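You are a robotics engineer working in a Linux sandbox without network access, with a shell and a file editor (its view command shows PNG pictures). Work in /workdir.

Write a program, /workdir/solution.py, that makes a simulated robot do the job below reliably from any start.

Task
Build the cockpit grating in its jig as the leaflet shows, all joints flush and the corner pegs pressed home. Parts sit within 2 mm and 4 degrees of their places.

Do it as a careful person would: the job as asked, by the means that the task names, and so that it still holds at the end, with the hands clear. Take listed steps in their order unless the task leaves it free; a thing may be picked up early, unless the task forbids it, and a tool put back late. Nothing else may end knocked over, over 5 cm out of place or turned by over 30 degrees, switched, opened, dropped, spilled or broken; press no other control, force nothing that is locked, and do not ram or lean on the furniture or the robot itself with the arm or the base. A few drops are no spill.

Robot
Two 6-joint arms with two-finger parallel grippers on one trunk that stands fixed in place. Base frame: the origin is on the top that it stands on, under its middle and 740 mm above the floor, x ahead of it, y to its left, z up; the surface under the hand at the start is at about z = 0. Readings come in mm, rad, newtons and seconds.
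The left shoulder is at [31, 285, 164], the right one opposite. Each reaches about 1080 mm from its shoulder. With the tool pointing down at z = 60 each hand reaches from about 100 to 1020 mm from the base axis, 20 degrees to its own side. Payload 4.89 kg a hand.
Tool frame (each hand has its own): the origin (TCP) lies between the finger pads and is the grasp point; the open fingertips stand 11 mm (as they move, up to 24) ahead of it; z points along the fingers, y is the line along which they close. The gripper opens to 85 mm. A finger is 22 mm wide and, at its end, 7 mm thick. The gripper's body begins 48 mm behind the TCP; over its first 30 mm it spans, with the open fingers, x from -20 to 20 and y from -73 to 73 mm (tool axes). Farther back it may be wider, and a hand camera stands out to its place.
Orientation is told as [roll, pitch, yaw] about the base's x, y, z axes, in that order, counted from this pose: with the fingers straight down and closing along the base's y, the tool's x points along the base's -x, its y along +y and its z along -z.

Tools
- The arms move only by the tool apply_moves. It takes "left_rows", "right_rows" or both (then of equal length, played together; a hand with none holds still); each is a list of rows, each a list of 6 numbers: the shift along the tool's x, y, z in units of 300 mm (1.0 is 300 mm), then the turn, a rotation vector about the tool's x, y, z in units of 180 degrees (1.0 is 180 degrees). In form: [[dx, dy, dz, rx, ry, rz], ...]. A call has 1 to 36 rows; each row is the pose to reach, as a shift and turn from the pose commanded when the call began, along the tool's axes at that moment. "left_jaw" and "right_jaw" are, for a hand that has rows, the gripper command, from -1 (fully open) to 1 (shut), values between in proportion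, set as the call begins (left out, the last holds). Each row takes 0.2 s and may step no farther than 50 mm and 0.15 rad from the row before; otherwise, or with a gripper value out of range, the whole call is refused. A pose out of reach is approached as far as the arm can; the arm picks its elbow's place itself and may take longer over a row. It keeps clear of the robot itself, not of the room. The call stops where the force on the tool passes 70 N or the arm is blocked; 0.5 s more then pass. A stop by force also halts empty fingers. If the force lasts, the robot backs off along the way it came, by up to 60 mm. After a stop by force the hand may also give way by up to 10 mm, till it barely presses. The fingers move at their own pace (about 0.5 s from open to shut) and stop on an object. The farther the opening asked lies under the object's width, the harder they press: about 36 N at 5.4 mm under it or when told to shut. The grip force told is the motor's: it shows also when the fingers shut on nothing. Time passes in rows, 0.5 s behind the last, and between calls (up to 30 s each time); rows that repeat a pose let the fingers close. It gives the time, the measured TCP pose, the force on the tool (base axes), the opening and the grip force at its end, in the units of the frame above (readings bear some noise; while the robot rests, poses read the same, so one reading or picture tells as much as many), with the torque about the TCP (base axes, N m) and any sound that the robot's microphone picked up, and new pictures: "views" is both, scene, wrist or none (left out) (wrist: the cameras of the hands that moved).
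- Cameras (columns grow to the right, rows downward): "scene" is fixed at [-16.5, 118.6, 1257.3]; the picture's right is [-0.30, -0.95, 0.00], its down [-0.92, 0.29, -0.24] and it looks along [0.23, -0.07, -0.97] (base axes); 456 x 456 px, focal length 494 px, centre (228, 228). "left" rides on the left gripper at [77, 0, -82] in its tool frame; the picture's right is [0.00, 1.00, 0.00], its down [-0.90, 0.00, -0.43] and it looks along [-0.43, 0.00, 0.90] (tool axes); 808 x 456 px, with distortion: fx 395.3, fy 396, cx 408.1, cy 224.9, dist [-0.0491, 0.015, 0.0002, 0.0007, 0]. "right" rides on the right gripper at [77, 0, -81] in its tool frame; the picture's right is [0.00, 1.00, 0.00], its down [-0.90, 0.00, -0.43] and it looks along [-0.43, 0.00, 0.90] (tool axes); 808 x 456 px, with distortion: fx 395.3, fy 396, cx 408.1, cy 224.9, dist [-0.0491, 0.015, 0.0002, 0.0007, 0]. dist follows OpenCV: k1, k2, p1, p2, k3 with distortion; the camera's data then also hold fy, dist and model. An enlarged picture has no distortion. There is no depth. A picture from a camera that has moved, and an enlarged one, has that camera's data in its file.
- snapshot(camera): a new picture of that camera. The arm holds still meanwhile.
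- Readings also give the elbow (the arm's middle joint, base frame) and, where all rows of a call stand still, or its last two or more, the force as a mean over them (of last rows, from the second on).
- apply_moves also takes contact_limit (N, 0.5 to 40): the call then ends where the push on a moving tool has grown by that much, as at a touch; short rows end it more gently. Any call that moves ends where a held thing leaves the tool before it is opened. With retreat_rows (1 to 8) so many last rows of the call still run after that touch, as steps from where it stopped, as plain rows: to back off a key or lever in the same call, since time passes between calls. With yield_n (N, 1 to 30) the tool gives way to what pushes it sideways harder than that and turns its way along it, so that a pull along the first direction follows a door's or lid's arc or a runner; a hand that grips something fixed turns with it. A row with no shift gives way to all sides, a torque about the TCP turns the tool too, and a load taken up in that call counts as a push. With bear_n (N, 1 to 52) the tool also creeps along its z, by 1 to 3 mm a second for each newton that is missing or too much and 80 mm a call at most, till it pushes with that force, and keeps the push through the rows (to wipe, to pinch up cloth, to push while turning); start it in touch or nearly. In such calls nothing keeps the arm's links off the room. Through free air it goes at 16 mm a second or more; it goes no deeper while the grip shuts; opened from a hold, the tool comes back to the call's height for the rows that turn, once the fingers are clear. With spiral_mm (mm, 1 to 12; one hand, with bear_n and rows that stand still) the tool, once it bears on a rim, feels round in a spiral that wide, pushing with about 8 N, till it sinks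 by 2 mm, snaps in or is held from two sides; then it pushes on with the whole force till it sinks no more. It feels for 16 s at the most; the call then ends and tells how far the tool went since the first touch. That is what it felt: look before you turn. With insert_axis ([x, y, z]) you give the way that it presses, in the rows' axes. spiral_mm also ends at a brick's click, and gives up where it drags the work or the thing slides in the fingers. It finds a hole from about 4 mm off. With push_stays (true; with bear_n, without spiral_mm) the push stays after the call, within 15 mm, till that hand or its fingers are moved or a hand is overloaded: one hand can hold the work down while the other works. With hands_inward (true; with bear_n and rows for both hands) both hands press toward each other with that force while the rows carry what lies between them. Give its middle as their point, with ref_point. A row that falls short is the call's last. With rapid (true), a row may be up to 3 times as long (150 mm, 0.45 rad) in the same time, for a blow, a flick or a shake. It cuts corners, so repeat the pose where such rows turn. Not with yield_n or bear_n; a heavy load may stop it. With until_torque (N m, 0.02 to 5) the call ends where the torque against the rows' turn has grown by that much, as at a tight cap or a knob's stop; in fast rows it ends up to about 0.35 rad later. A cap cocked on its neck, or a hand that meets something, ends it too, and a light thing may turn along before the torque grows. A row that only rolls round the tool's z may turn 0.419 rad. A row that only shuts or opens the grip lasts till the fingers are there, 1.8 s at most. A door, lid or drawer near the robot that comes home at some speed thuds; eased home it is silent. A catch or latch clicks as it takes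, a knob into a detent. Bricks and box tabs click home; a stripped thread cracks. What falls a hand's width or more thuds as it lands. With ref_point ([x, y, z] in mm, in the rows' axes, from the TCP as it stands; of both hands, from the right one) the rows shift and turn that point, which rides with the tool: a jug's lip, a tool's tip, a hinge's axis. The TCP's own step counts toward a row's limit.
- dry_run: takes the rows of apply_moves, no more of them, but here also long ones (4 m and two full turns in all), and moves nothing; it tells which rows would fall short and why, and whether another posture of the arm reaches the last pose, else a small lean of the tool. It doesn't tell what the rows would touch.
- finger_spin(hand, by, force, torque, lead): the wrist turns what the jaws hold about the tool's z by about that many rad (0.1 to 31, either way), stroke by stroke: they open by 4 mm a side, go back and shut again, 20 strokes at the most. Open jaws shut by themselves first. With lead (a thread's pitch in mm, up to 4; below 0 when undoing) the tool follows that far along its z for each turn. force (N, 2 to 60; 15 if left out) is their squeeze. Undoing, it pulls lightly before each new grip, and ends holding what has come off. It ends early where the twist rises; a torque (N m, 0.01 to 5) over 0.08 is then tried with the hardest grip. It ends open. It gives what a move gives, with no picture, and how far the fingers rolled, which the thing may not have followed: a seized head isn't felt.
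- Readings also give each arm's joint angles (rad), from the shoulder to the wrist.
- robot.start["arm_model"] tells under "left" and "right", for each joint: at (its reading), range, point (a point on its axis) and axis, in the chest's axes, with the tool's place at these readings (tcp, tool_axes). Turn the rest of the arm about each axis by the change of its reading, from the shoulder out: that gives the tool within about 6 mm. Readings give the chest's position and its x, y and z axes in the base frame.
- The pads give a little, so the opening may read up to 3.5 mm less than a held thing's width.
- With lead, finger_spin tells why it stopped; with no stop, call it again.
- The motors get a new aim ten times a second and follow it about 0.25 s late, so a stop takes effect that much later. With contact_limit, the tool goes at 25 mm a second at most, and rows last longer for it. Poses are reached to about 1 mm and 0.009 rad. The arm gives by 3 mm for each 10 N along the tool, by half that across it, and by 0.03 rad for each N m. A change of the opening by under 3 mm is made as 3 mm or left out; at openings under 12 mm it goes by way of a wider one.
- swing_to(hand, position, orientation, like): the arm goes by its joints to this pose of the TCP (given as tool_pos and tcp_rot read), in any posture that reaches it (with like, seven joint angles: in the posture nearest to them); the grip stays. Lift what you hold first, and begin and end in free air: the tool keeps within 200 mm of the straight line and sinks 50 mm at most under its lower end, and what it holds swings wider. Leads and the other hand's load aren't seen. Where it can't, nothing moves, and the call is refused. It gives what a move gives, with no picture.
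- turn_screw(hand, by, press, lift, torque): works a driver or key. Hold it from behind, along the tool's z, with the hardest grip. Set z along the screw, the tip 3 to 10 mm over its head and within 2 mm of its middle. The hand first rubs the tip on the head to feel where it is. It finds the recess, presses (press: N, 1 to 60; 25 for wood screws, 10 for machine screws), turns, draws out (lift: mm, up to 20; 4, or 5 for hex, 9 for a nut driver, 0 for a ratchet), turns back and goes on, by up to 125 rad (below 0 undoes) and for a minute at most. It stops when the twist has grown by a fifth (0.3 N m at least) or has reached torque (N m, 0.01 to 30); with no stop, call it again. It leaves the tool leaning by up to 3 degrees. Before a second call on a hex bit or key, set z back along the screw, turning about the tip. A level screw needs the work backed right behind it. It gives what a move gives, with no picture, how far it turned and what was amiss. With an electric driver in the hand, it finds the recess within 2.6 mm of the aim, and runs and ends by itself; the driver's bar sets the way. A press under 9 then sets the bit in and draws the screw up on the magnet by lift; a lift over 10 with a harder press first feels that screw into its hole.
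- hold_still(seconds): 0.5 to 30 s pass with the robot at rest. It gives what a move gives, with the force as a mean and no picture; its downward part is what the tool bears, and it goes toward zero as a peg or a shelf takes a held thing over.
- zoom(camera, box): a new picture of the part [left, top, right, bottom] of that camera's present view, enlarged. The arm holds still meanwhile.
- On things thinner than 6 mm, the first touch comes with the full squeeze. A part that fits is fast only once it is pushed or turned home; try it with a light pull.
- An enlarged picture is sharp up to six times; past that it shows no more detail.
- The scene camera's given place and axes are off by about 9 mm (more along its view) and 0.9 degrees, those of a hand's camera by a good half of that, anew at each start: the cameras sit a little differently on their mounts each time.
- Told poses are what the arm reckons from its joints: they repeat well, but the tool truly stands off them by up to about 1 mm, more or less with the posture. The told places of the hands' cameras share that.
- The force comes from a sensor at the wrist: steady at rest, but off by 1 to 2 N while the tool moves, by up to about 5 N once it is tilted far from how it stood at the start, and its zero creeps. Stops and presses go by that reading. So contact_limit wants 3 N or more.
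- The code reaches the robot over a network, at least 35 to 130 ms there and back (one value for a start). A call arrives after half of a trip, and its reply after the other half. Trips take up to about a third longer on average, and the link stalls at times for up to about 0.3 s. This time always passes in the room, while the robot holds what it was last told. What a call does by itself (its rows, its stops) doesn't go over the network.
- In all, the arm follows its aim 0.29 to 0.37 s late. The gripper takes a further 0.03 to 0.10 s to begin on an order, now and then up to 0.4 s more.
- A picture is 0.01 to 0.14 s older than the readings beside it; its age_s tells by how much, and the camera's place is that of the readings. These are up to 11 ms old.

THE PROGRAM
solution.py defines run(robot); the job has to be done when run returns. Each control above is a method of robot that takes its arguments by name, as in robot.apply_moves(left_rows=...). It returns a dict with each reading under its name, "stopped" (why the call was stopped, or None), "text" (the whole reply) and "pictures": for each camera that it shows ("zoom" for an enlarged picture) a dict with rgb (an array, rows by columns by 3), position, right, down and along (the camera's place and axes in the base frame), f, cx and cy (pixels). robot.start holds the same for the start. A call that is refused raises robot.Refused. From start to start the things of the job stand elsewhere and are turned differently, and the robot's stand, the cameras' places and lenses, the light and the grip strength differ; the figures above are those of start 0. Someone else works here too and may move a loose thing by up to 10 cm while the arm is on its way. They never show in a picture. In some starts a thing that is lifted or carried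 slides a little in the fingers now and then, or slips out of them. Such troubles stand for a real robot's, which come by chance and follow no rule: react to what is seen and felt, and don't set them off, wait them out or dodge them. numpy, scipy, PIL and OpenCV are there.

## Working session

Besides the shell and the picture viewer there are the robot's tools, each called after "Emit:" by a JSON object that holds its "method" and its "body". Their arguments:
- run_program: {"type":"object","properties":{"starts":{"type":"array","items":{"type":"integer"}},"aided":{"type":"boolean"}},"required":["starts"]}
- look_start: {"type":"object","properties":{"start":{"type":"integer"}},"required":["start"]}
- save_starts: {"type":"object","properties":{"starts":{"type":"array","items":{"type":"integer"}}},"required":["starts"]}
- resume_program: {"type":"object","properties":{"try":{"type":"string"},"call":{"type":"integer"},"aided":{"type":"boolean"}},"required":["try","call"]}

Start 0 reads:
time: 0.0
left_tool_pos: [571.1, 171.4, 280.6]
left_tcp_rot: [0.0, 0.0, 0.0]
left_contact_force: [0.0, 0.0, 0.0]
left_moment: [0.0, 0.0, 0.0]
left_grip_width: 85.3
left_grip_force: 0.1
left_joint angles: [0.215, 0.154, 0.0, 1.574, 1.728, 1.571, 0.215]
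left_elbow: [122.3, 399.1, 583.9]
right_tool_pos: [525.8, -195.6, 277.8]
right_tcp_rot: [0.0, 0.002, 0.0]
right_contact_force: [0.0, 0.0, 0.0]
right_moment: [0.0, 0.0, 0.0]
right_grip_width: 85.3
right_grip_force: 0.1
right_joint angles: [0.187, 0.031, 0.0, 1.716, 1.747, 1.569, 0.187]
right_elbow: [72.0, -411.0, 589.0]
chest position: [0.0, 0.0, 164.1]
chest axes: [[1.0, 0.0, 0.0], [0.0, 1.0, 0.0], [0.0, 0.0, 1.0]]
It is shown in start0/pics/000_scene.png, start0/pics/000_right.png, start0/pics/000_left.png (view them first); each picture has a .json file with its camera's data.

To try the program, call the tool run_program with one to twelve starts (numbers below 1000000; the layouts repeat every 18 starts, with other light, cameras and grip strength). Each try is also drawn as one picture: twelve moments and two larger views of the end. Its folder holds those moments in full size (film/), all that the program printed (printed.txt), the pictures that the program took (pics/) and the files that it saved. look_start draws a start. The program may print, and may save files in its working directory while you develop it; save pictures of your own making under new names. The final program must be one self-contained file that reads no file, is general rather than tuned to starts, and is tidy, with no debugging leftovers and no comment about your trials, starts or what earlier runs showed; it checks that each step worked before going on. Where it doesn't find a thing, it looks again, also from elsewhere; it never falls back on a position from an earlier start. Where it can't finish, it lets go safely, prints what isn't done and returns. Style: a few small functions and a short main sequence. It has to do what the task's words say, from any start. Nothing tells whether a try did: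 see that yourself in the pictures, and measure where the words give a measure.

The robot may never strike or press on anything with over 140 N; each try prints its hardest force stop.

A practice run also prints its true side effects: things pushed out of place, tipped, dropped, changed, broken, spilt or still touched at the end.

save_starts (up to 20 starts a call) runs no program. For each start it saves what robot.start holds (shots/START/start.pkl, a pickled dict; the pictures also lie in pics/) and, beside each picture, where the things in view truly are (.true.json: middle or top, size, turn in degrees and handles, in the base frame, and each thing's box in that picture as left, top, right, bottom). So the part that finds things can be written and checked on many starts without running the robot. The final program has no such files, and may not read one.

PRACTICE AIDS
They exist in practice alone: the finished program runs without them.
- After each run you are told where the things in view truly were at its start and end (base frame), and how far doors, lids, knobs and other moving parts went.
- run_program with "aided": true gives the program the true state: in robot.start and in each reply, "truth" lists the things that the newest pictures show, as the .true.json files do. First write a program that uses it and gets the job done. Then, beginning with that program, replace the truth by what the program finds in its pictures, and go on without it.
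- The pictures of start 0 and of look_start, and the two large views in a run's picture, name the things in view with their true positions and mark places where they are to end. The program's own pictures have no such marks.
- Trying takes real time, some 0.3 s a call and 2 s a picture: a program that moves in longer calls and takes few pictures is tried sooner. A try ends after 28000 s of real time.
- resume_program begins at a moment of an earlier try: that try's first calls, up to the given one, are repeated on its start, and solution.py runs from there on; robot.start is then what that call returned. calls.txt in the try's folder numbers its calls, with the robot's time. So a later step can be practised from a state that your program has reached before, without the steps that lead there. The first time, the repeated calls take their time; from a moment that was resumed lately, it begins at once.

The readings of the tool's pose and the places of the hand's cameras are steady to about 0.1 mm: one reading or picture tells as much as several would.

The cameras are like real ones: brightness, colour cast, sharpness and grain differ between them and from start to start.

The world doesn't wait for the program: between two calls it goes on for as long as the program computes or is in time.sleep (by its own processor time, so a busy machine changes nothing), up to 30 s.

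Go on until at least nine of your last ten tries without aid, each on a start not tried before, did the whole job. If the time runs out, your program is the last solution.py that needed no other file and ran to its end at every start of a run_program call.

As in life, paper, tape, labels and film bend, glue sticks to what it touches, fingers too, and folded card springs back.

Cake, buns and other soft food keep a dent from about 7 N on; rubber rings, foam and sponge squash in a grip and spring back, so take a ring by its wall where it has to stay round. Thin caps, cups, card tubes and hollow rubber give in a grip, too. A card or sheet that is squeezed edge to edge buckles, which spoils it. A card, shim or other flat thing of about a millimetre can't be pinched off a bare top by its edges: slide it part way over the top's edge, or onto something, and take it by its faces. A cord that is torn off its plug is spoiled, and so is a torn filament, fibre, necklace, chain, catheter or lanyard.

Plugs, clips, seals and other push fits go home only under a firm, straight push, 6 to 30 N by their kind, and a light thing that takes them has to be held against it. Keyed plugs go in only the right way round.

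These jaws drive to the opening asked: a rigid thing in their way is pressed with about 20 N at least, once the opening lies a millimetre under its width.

```bash
cd /workdir; ls -laR . | head -50; cat start0/pics/*.json; nproc; free -g; python3 -c "import cv2, numpy, scipy; print(cv2.__version__, numpy.__version__, scipy.__version__)"
```

```text
.:
total 16
drwxr-xr-x  4 agent agent 4096 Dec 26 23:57 .
drwxr-xr-x 22 root  root  4096 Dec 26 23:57 ..
drwxr-xr-x  2 agent agent 4096 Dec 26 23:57 pics
drwxr-xr-x  3 agent agent 4096 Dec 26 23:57 start0

./pics:
total 8
drwxr-xr-x 2 agent agent 4096 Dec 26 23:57 .
drwxr-xr-x 4 agent agent 4096 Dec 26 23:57 ..

./start0:
total 12
drwxr-xr-x 3 agent agent 4096 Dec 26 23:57 .
drwxr-xr-x 4 agent agent 4096 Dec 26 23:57 ..
drwxr-xr-x 2 agent agent 4096 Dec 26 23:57 pics

./start0/pics:
total 1428
drwxr-xr-x 2 agent agent   4096 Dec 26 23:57 .
drwxr-xr-x 3 agent agent   4096 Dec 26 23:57 ..
-rw-r--r-- 1 agent agent    269 Jan  1  1970 000_left.json
-rw-r--r-- 1 agent agent 547734 Jan  1  1970 000_left.png
-rw-r--r-- 1 agent agent    267 Jan  1  1970 000_right.json
-rw-r--r-- 1 agent agent 548387 Jan  1  1970 000_right.png
-rw-r--r-- 1 agent agent    196 Jan  1  1970 000_scene.json
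-rw-r--r-- 1 agent agent 341254 Jan  1  1970 000_scene.png
{"position": [493.4, 171.6, 362.5], "right": [0.0003, 1.0, 0.0011], "down": [0.9034, -0.0008, 0.4287], "along": [0.4287, 0.0008, -0.9034], "f": 395.3, "cx": 408.1, "cy": 224.9, "fy": 396.0, "dist": [-0.0491, 0.015, 0.0002, 0.0007, 0], "model": "radial", "age_s": 0.031}{"position": [448.8, -196.7, 358.7], "right": [0.0002, 1.0, 0.002], "down": [0.9038, -0.0011, 0.428], "along": [0.428, 0.0017, -0.9038], "f": 395.3, "cx": 408.1, "cy": 224.9, "fy": 396.0, "dist": [-0.0491, 0.015, 0.0002, 0.0007, 0], "model": "radial", "age_s": 0.038}{"position": [-16.5, 118.6, 1257.3], "right": [-0.3023, -0.9532, 0.0], "down": [-0.9245, 0.2931, -0.2438], "along": [0.2324, -0.0737, -0.9698], "f": 494.4, "cx": 228.0, "cy": 228.0, "age_s": 0.09}2
               total        used        free      shared  buff/cache   available
Mem:               3           0           3           0           0           3
Swap:              0           0           0
4.12.0 2.3.5 1.16.1
```

View /workdir/start0/pics/000_scene.png

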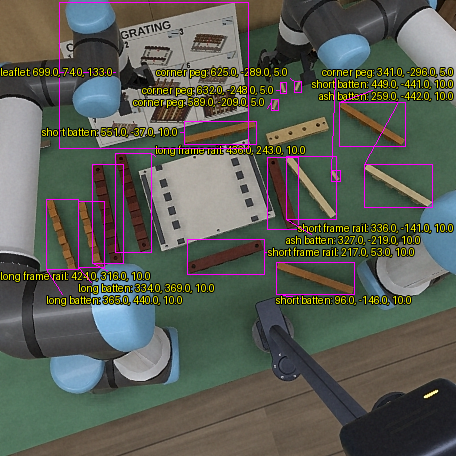

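View /workdir/start0/pics/000_right.png

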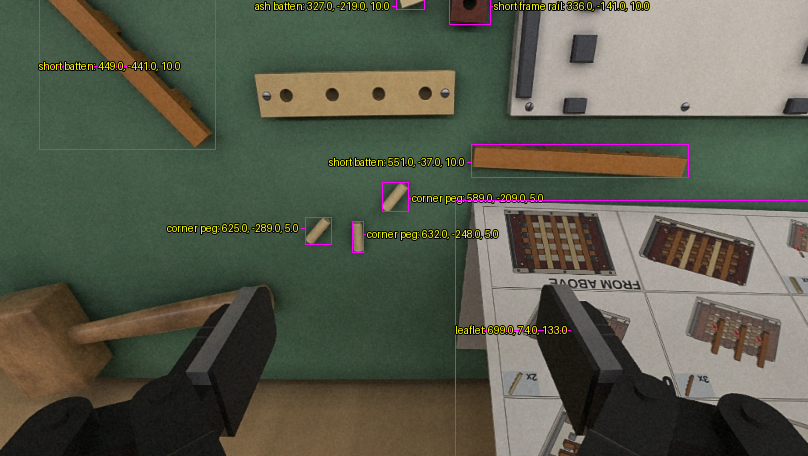

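View /workdir/start0/pics/000_left.png

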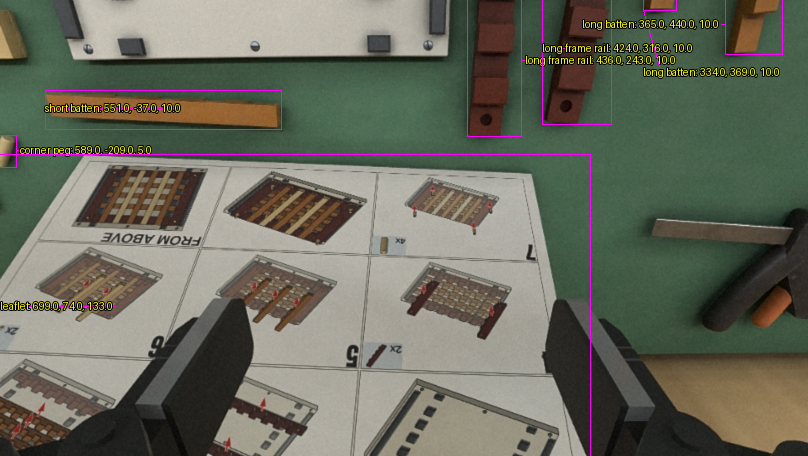

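Emit:
{"method": "save_starts", "body": {"starts": [0,1,2,3,4,5,6,7,8,9,10,11,12,13,14,15,16,17]}}

```text
shots/0: start.pkl, pics/000_scene.true.json, pics/000_right.true.json, pics/000_left.true.json
shots/1: start.pkl, pics/000_scene.true.json, pics/000_right.true.json, pics/000_left.true.json
shots/2: start.pkl, pics/000_scene.true.json, pics/000_right.true.json, pics/000_left.true.json
shots/3: start.pkl, pics/000_scene.true.json, pics/000_right.true.json, pics/000_left.true.json
shots/4: start.pkl, pics/000_scene.true.json, pics/000_right.true.json, pics/000_left.true.json
shots/5: start.pkl, pics/000_scene.true.json, pics/000_right.true.json, pics/000_left.true.json
shots/6: start.pkl, pics/000_scene.true.json, pics/000_right.true.json, pics/000_left.true.json
shots/7: start.pkl, pics/000_scene.true.json, pics/000_right.true.json, pics/000_left.true.json
shots/8: start.pkl, pics/000_scene.true.json, pics/000_right.true.json, pics/000_left.true.json
shots/9: start.pkl, pics/000_scene.true.json, pics/000_right.true.json, pics/000_left.true.json
shots/10: start.pkl, pics/000_scene.true.json, pics/000_right.true.json, pics/000_left.true.json
shots/11: start.pkl, pics/000_scene.true.json, pics/000_right.true.json, pics/000_left.true.json
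shots/12: start.pkl, pics/000_scene.true.json, pics/000_right.true.json, pics/000_left.true.json
shots/13: start.pkl, pics/000_scene.true.json, pics/000_right.true.json, pics/000_left.true.json
shots/14: start.pkl, pics/000_scene.true.json, pics/000_right.true.json, pics/000_left.true.json
shots/15: start.pkl, pics/000_scene.true.json, pics/000_right.true.json, pics/000_left.true.json
shots/16: start.pkl, pics/000_scene.true.json, pics/000_right.true.json, pics/000_left.true.json
shots/17: start.pkl, pics/000_scene.true.json, pics/000_right.true.json, pics/000_left.true.json
```

```bash
cd /workdir; cat shots/0/pics/000_scene.true.json; echo; python3 -c "
import pickle
d=pickle.load(open('shots/0/start.pkl','rb'))
for k,v in d.items():
    if k=='pictures':
        for c,p in v.items(): print(c,{a:(b if a!='rgb' else b.shape) for a,b in p.items()})
    else: print(k,':',v)
"; ls shots/0/pics
```

```text
{"time_s": 0.0, "things": [{"name": "long frame rail", "centre": [436.0, 243.0, 10.0], "size": [278.0, 28.0, 20.0], "yaw": -1.0, "tilt": 0, "foot_top_z": [0.0, 20.0], "box": [115, 153, 151, 252]}, {"name": "long frame rail", "centre": [424.0, 316.0, 10.0], "size": [278.0, 28.0, 20.0], "yaw": 177.0, "tilt": 0, "foot_top_z": [0.0, 20.0], "box": [92, 164, 123, 263]}, {"name": "long batten", "centre": [334.0, 369.0, 10.0], "size": [278.0, 18.0, 20.0], "yaw": 2.0, "tilt": 0, "foot_top_z": [0.0, 20.0], "box": [78, 201, 104, 267]}, {"name": "long batten", "centre": [365.0, 440.0, 10.0], "size": [278.0, 18.0, 20.0], "yaw": 5.0, "tilt": 0, "foot_top_z": [0.0, 20.0], "box": [46, 199, 78, 269]}, {"name": "short frame rail", "centre": [217.0, 53.0, 10.0], "size": [198.0, 28.0, 20.0], "yaw": -89.0, "tilt": 0, "foot_top_z": [0.0, 20.0], "box": [187, 239, 264, 274]}, {"name": "short frame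 rail", "centre": [336.0, -141.0, 10.0], "size": [198.0, 28.0, 20.0], "yaw": -3.0, "tilt": 0, "foot_top_z": [0.0, 20.0], "box": [267, 157, 298, 229]}, {"name": "short batten", "centre": [551.0, -37.0, 10.0], "size": [198.0, 18.0, 20.0], "yaw": 87.0, "tilt": 0, "foot_top_z": [0.0, 20.0], "box": [184, 121, 256, 144]}, {"name": "ash batten", "centre": [327.0, -219.0, 10.0], "size": [198.0, 18.0, 20.0], "yaw": 17.0, "tilt": 0, "foot_top_z": [0.0, 20.0], "box": [286, 156, 336, 219]}, {"name": "short batten", "centre": [96.0, -146.0, 10.0], "size": [198.0, 18.0, 20.0], "yaw": 53.0, "tilt": 0, "foot_top_z": [0.0, 20.0], "box": [276, 262, 354, 294]}, {"name": "ash batten", "centre": [259.0, -442.0, 10.0], "size": [198.0, 18.0, 20.0], "yaw": 39.0, "tilt": 0, "foot_top_z": [0.0, 20.0], "box": [364, 164, 432, 207]}, {"name": "short batten", "centre": [449.0, -441.0, 10.0], "size": [198.0, 18.0, 20.0], "yaw": 37.0, "tilt": 0, "foot_top_z": [0.0, 20.0], "box": [339, 102, 405, 146]}, {"name": "corner peg", "centre": [341.0, -296.0, 5.0], "size": [10.0, 10.0, 32.0], "yaw": 104.0, "tilt": 90, "foot_top_z": [0.0, 10.0], "box": [331, 170, 340, 181]}, {"name": "corner peg", "centre": [589.0, -209.0, 5.0], "size": [10.0, 10.0, 32.0], "yaw": 51.0, "tilt": 90, "foot_top_z": [0.0, 10.0], "box": [271, 99, 278, 110]}, {"name": "corner peg", "centre": [632.0, -248.0, 5.0], "size": [10.0, 10.0, 32.0], "yaw": -88.0, "tilt": 90, "foot_top_z": [0.0, 10.0], "box": [280, 82, 286, 93]}, {"name": "corner peg", "centre": [625.0, -289.0, 5.0], "size": [10.0, 10.0, 32.0], "yaw": -132.0, "tilt": 90, "foot_top_z": [0.0, 10.0], "box": [294, 81, 301, 92]}, {"name": "leaflet", "centre": [699.0, 74.0, 133.0], "size": [420.0, 193.0, 265.0], "yaw": -93.0, "tilt": 0, "foot_top_z": [0.0, 265.0], "box": [59, 2, 248, 148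]}]}
stopped : None
text : time: 0.0
left_tool_pos: [571.1, 171.4, 280.6]
left_tcp_rot: [0.0, 0.0, 0.0]
left_contact_force: [0.0, 0.0, 0.0]
left_moment: [0.0, 0.0, 0.0]
left_grip_width: 85.3
left_grip_force: 0.1
left_joint angles: [0.215, 0.154, 0.0, 1.574, 1.728, 1.571, 0.215]
left_elbow: [122.3, 399.1, 583.9]
right_tool_pos: [525.8, -195.6, 277.8]
right_tcp_rot: [0.0, 0.002, 0.0]
right_contact_force: [0.0, 0.0, 0.0]
right_moment: [0.0, 0.0, 0.0]
right_grip_width: 85.3
right_grip_force: 0.1
right_joint angles: [0.187, 0.031, 0.0, 1.716, 1.747, 1.569, 0.187]
right_elbow: [72.0, -411.0, 589.0]
chest position: [0.0, 0.0, 164.1]
chest axes: [[1.0, 0.0, 0.0], [0.0, 1.0, 0.0], [0.0, 0.0, 1.0]]
time : 0.0
left_tool_pos : [571.1, 171.4, 280.6]
left_tcp_rot : [0.0, 0.0, 0.0]
left_contact_force : [0.0, 0.0, 0.0]
left_moment : [0.0, 0.0, 0.0]
left_grip_width : 85.3
left_grip_force : 0.1
left_joint angles : [0.215, 0.154, 0.0, 1.574, 1.728, 1.571, 0.215]
left_elbow : [122.3, 399.1, 583.9]
right_tool_pos : [525.8, -195.6, 277.8]
right_tcp_rot : [0.0, 0.002, 0.0]
right_contact_force : [0.0, 0.0, 0.0]
right_moment : [0.0, 0.0, 0.0]
right_grip_width : 85.3
right_grip_force : 0.1
right_joint angles : [0.187, 0.031, 0.0, 1.716, 1.747, 1.569, 0.187]
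right_elbow : [72.0, -411.0, 589.0]
chest position : [0.0, 0.0, 164.1]
chest axes : [[1.0, 0.0, 0.0], [0.0, 1.0, 0.0], [0.0, 0.0, 1.0]]
scene {'position': array([ -16.5,  118.6, 1257.3]), 'right': array([-0.3023, -0.9532,  0.    ]), 'down': array([-0.9245,  0.2931, -0.2438]), 'along': array([ 0.2324, -0.0737, -0.9698]), 'f': 494.4, 'cx': 228.0, 'cy': 228.0, 'age_s': 0.09, 'rgb': (456, 456, 3)}
right {'position': array([ 448.8, -196.7,  358.7]), 'right': array([2.e-04, 1.e+00, 2.e-03]), 'down': array([ 0.9038, -0.0011,  0.428 ]), 'along': array([ 0.428 ,  0.0017, -0.9038]), 'f': 395.3, 'cx': 408.1, 'cy': 224.9, 'fy': 396.0, 'dist': array([-0.0491,  0.015 ,  0.0002,  0.0007,  0.    ]), 'model': 'radial', 'age_s': 0.038, 'rgb': (456, 808, 3)}
left {'position': array([493.4, 171.6, 362.5]), 'right': array([3.0e-04, 1.0e+00, 1.1e-03]), 'down': array([ 9.034e-01, -8.000e-04,  4.287e-01]), 'along': array([ 4.287e-01,  8.000e-04, -9.034e-01]), 'f': 395.3, 'cx': 408.1, 'cy': 224.9, 'fy': 396.0, 'dist': array([-0.0491,  0.015 ,  0.0002,  0.0007,  0.    ]), 'model': 'radial', 'age_s': 0.031, 'rgb': (456, 808, 3)}
arm_model : {'left': {'at': [0.2145, 0.15359, 0.0, 1.57411, 1.72735, 1.57062, 0.21485], 'range': [[-2.96706, 2.96706], [-1.65806, 1.95477], [0.0, 0.0], [0.03491, 2.86234], [-1.15192, 4.76475], [-2.96706, 2.96706], [-3.05433, 3.05433]], 'point': [[60.0, 420.0, 0.0], [30.6, 285.2, 0.0], [30.6, 285.2, 0.0], [122.0, 399.3, 420.0], [500.4, 316.9, 358.8], [473.3, 192.8, 358.8], [571.0, 171.5, 258.8]], 'axis': [[0.0, 0.0, -1.0], [0.2129, 0.9771, 0.0], [0.0, 0.0, 0.0], [0.2129, 0.9771, 0.0], [-0.2129, -0.9771, 0.0], [0.9771, -0.2129, -0.0002], [0.0003, 0.0001, 1.0]], 'slides': [False, False, False, False, False, False, False], 'tcp': [571.0, 171.5, 116.7], 'tool_axes': [[-1.0, -0.0003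, 0.0003], [-0.0003, 1.0, -0.0001], [-0.0003, -0.0001, -1.0]]}, 'right': {'at': [0.18658, 0.03176, 0.0, 1.71583, 1.7469, 1.56975, 0.18623], 'range': [[-2.96706, 2.96706], [-1.65806, 1.95477], [0.0, 0.0], [0.03491, 2.86234], [-1.15192, 4.76475], [-2.96706, 2.96706], [-3.05433, 3.05433]], 'point': [[60.0, -420.0, 0.0], [34.4, -284.4, 0.0], [34.4, -284.4, 0.0], [72.0, -410.6, 424.8], [451.2, -339.1, 355.9], [427.6, -214.3, 355.9], [525.8, -195.6, 255.8]], 'axis': [[0.0, 0.0, 1.0], [-0.1855, 0.9827, 0.0], [0.0, 0.0, 0.0], [-0.1855, 0.9827, 0.0], [0.1855, -0.9827, 0.0], [-0.9827, -0.1855, 0.0008], [-0.001, 0.0008, -1.0]], 'slides': [False, False, False, False, False, False, False], 'tcp': [525.6, -195.5, 113.7], 'tool_axes': [[-1.0, -0.0003, 0.001], [-0.0003, 1.0, 0.0008], [-0.001, 0.0008, -1.0]]}}
000_left.json
000_left.png
000_left.true.json
000_right.json
000_right.png
000_right.true.json
000_scene.json
000_scene.png
000_scene.true.json
```

```bash
cd /workdir; mkdir -p tmp; python3 -c "
from PIL import Image
for j in range(3):
    W=Image.new('RGB',(684*3,684*2))
    for i in range(6):
        im=Image.open(f'shots/{j*6+i}/pics/000_scene.png').resize((684,684),Image.LANCZOS)
        W.paste(im,(684*(i%3),684*(i//3)))
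    W.save(f'tmp/m{j}.png')
"
```

```text
(no output)
```

View /workdir/tmp/m0.png

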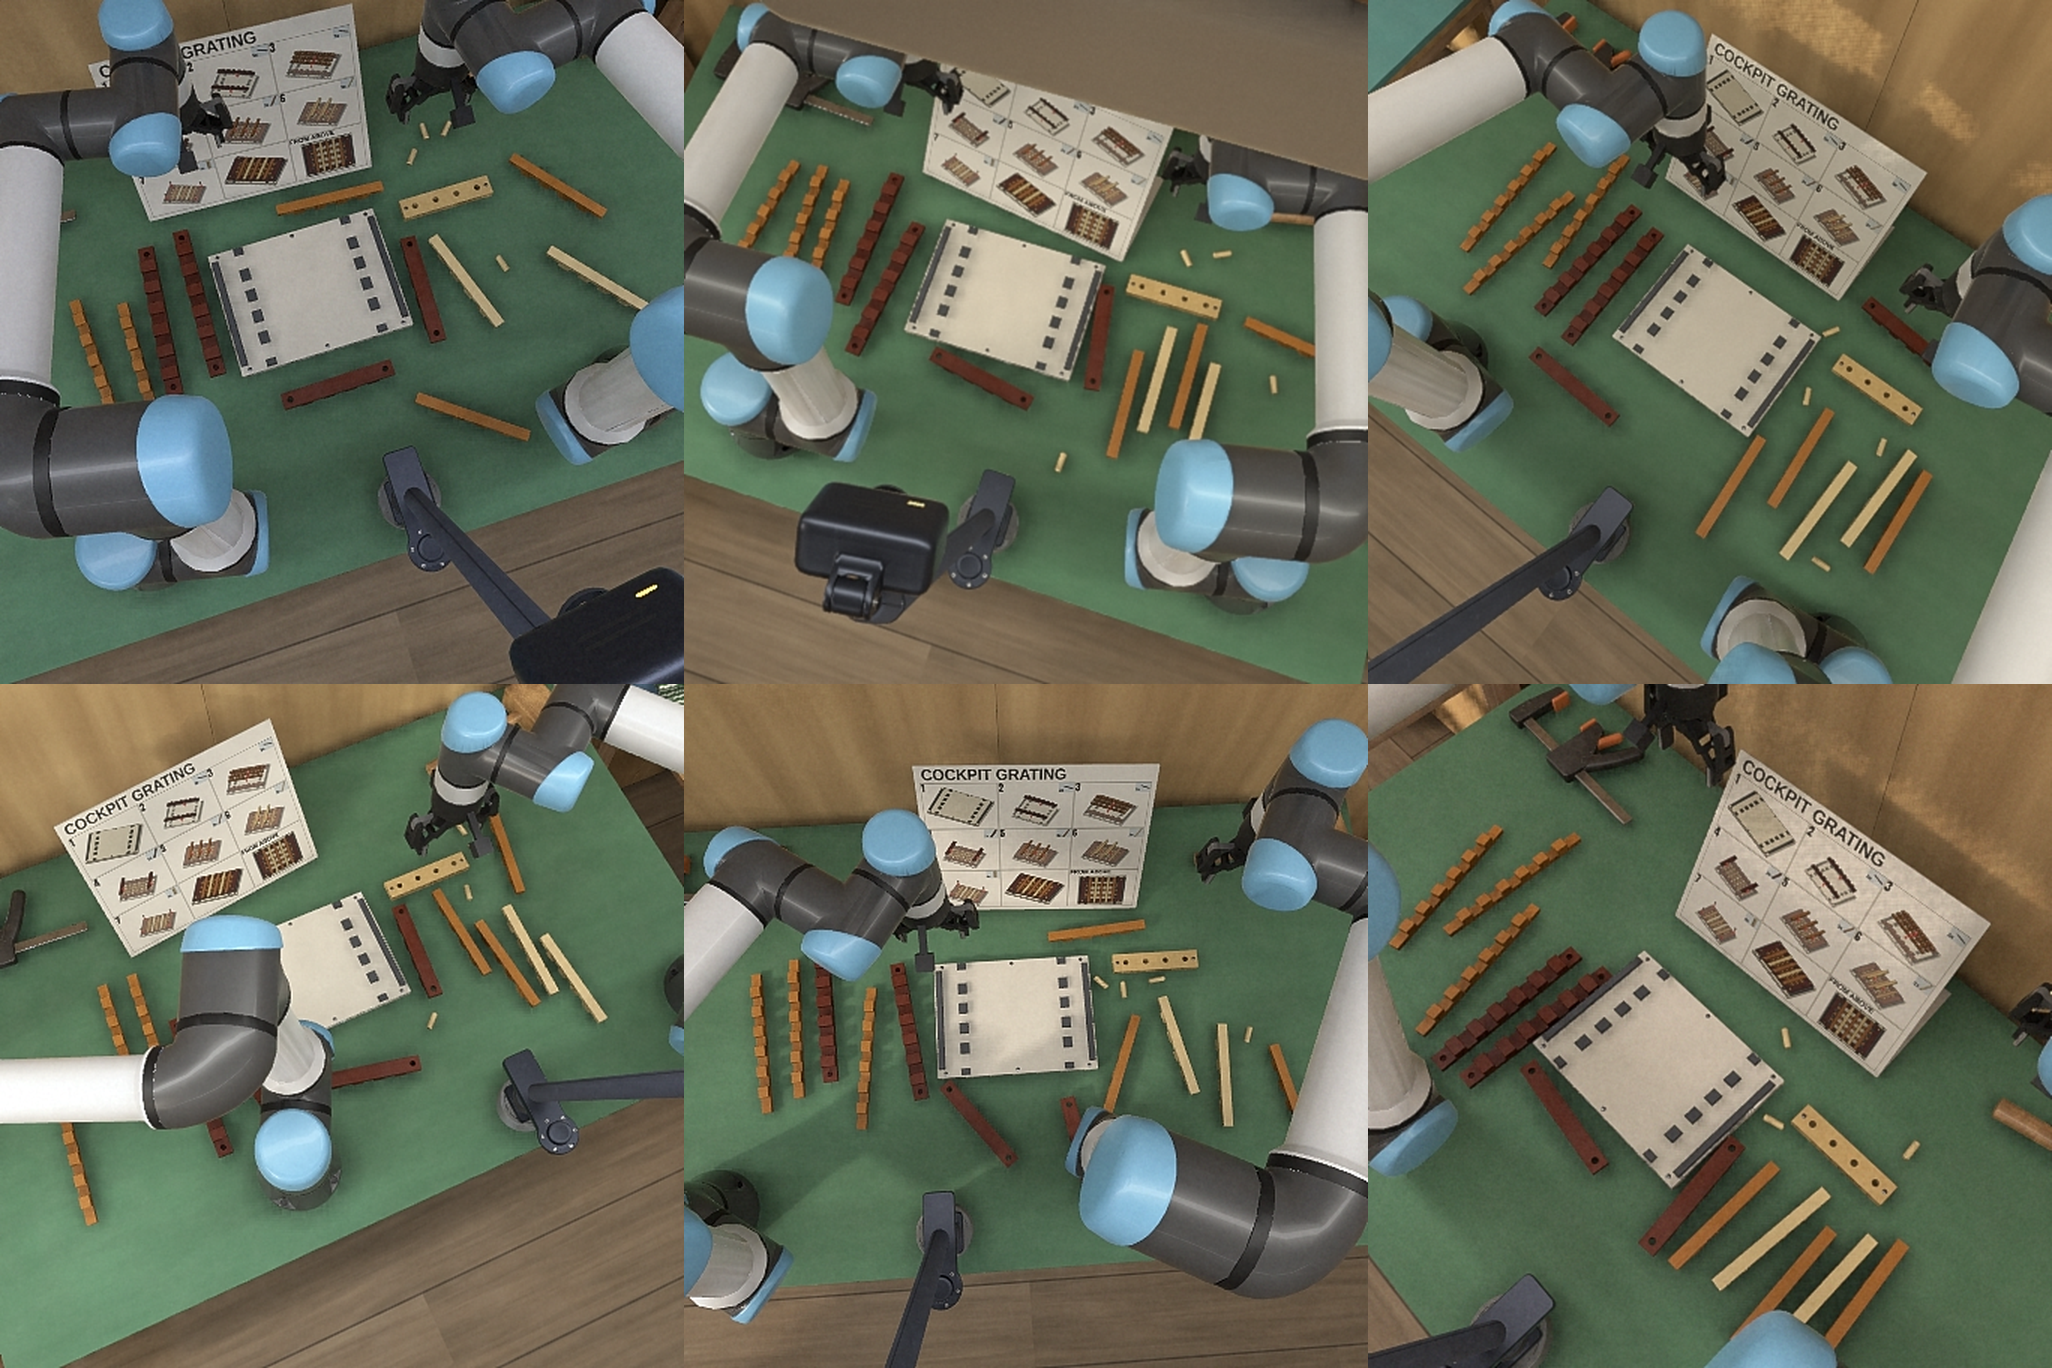

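View /workdir/tmp/m1.png

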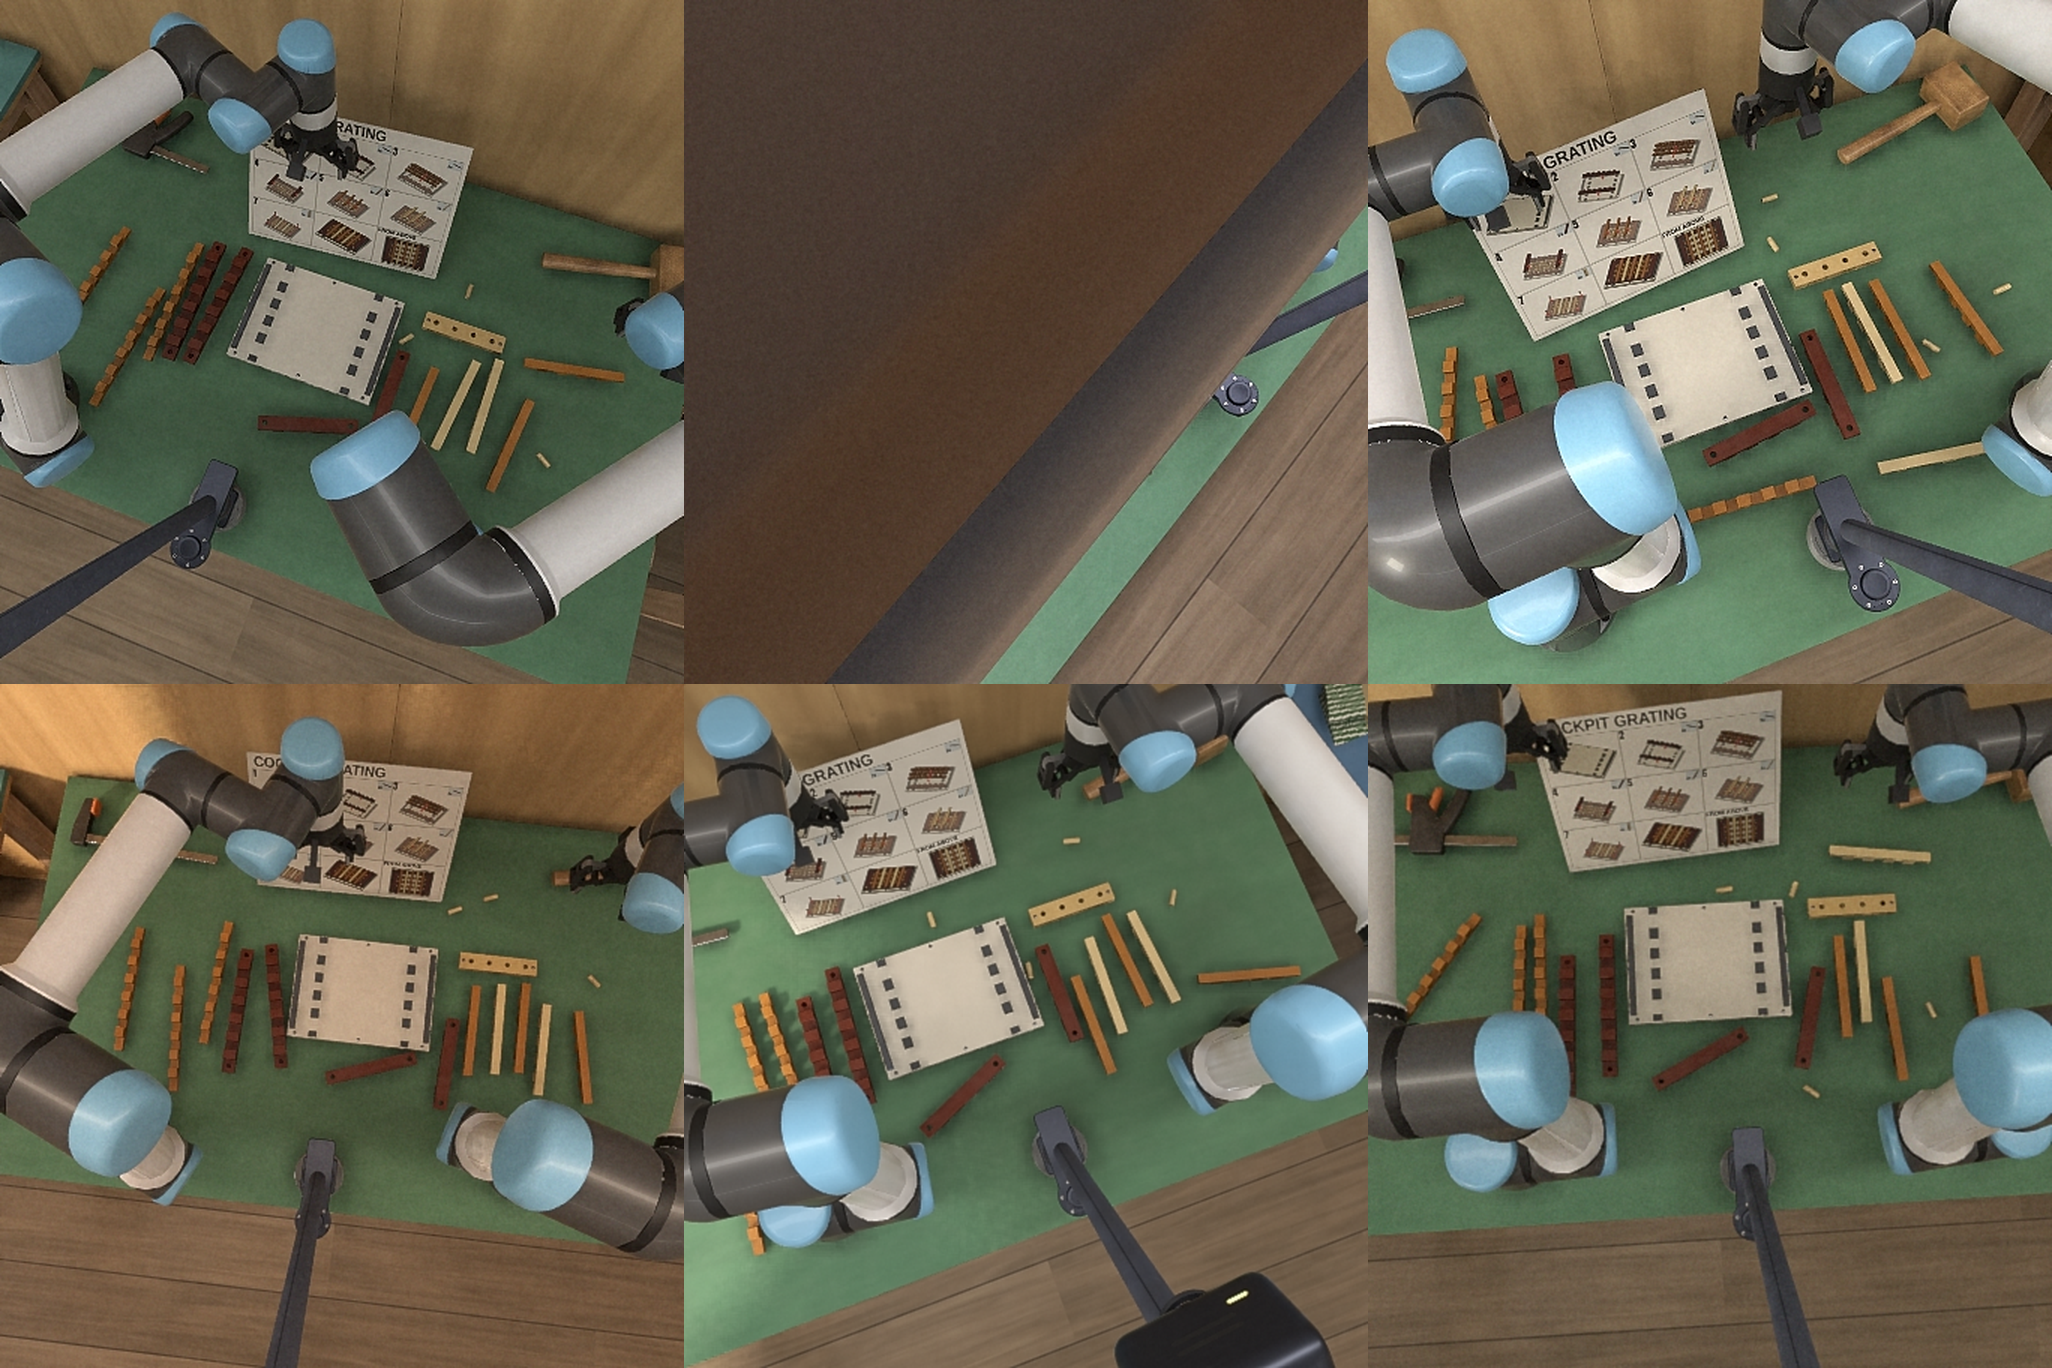

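View /workdir/tmp/m2.png

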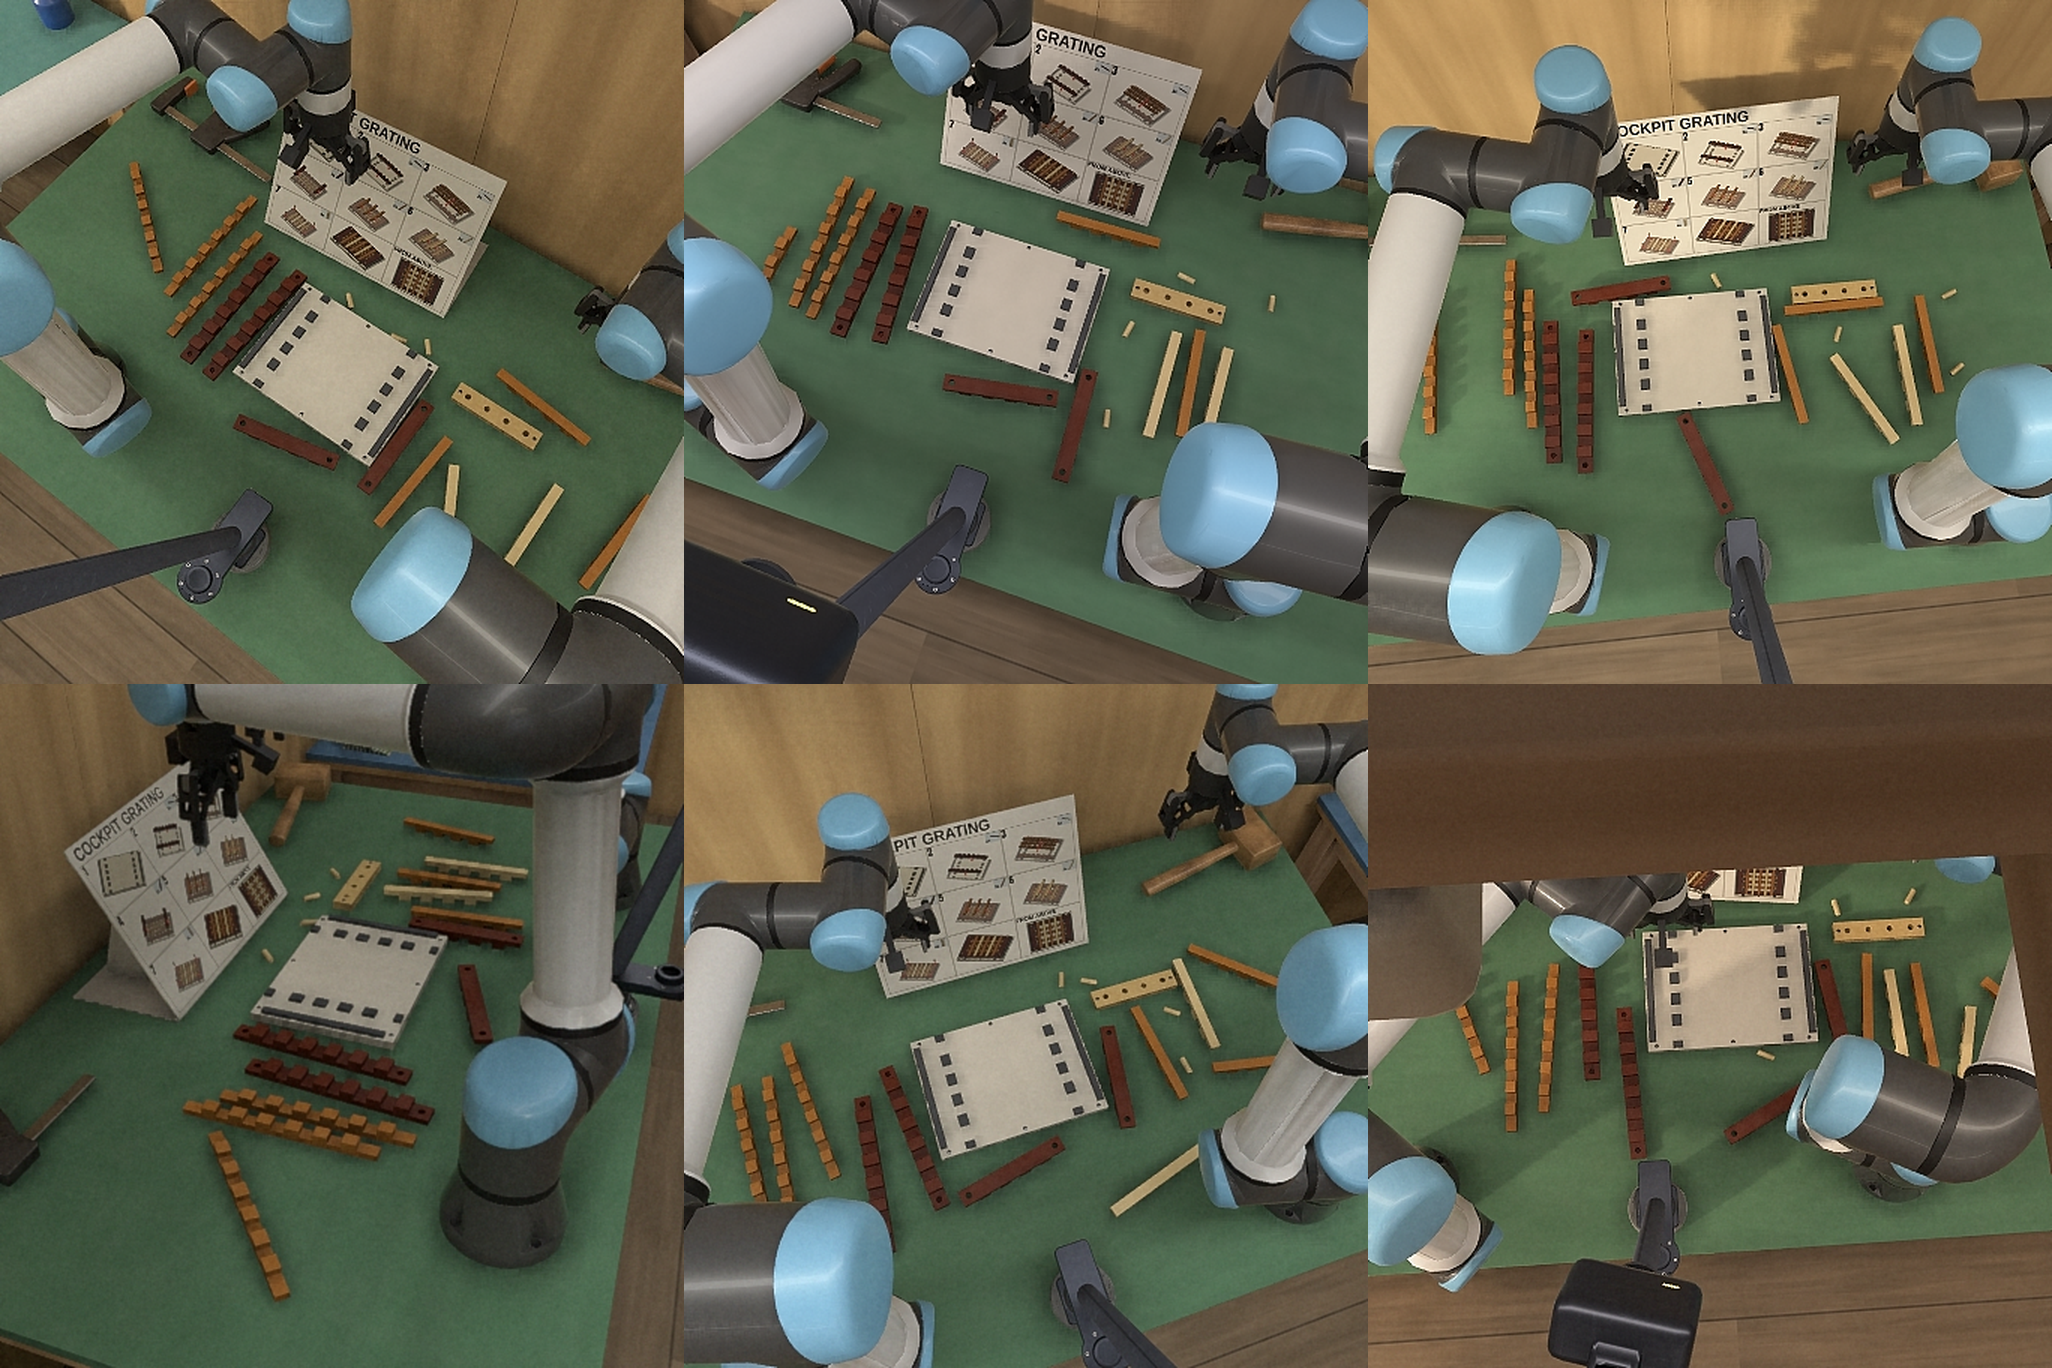

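Emit:
{"method": "look_start", "body": {"start": 4}}

```text
time: 0.0
left_tool_pos: [474.0, -28.5, 280.0]
left_tcp_rot: [0.0, 0.002, 0.002]
left_contact_force: [0.0, 0.0, 0.0]
left_moment: [0.0, 0.0, 0.0]
left_grip_width: 85.3
left_grip_force: 0.0
left_joint angles: [0.604, 0.257, 0.0, 1.45, 1.705, 1.571, 0.606]
left_elbow: [144.1, 352.8, 574.9]
right_tool_pos: [521.3, -497.8, 331.1]
right_tcp_rot: [0.002, 0.002, -0.002]
right_contact_force: [0.0, 0.0, 0.0]
right_moment: [0.0, 0.0, 0.0]
right_grip_width: 85.3
right_grip_force: 0.0
right_joint angles: [-0.459, -0.103, 0.0, 1.707, 1.604, 1.569, -0.457]
right_elbow: [24.0, -394.1, 587.0]
chest position: [-0.0, -0.0, 164.0]
chest axes: [[1.0, 0.0004, 0.0], [-0.0004, 1.0, 0.0], [0.0, 0.0, 1.0]]
pictures: runs/002_start4/pics/000_scene.png, runs/002_start4/pics/000_right.png, runs/002_start4/pics/000_left.png
```

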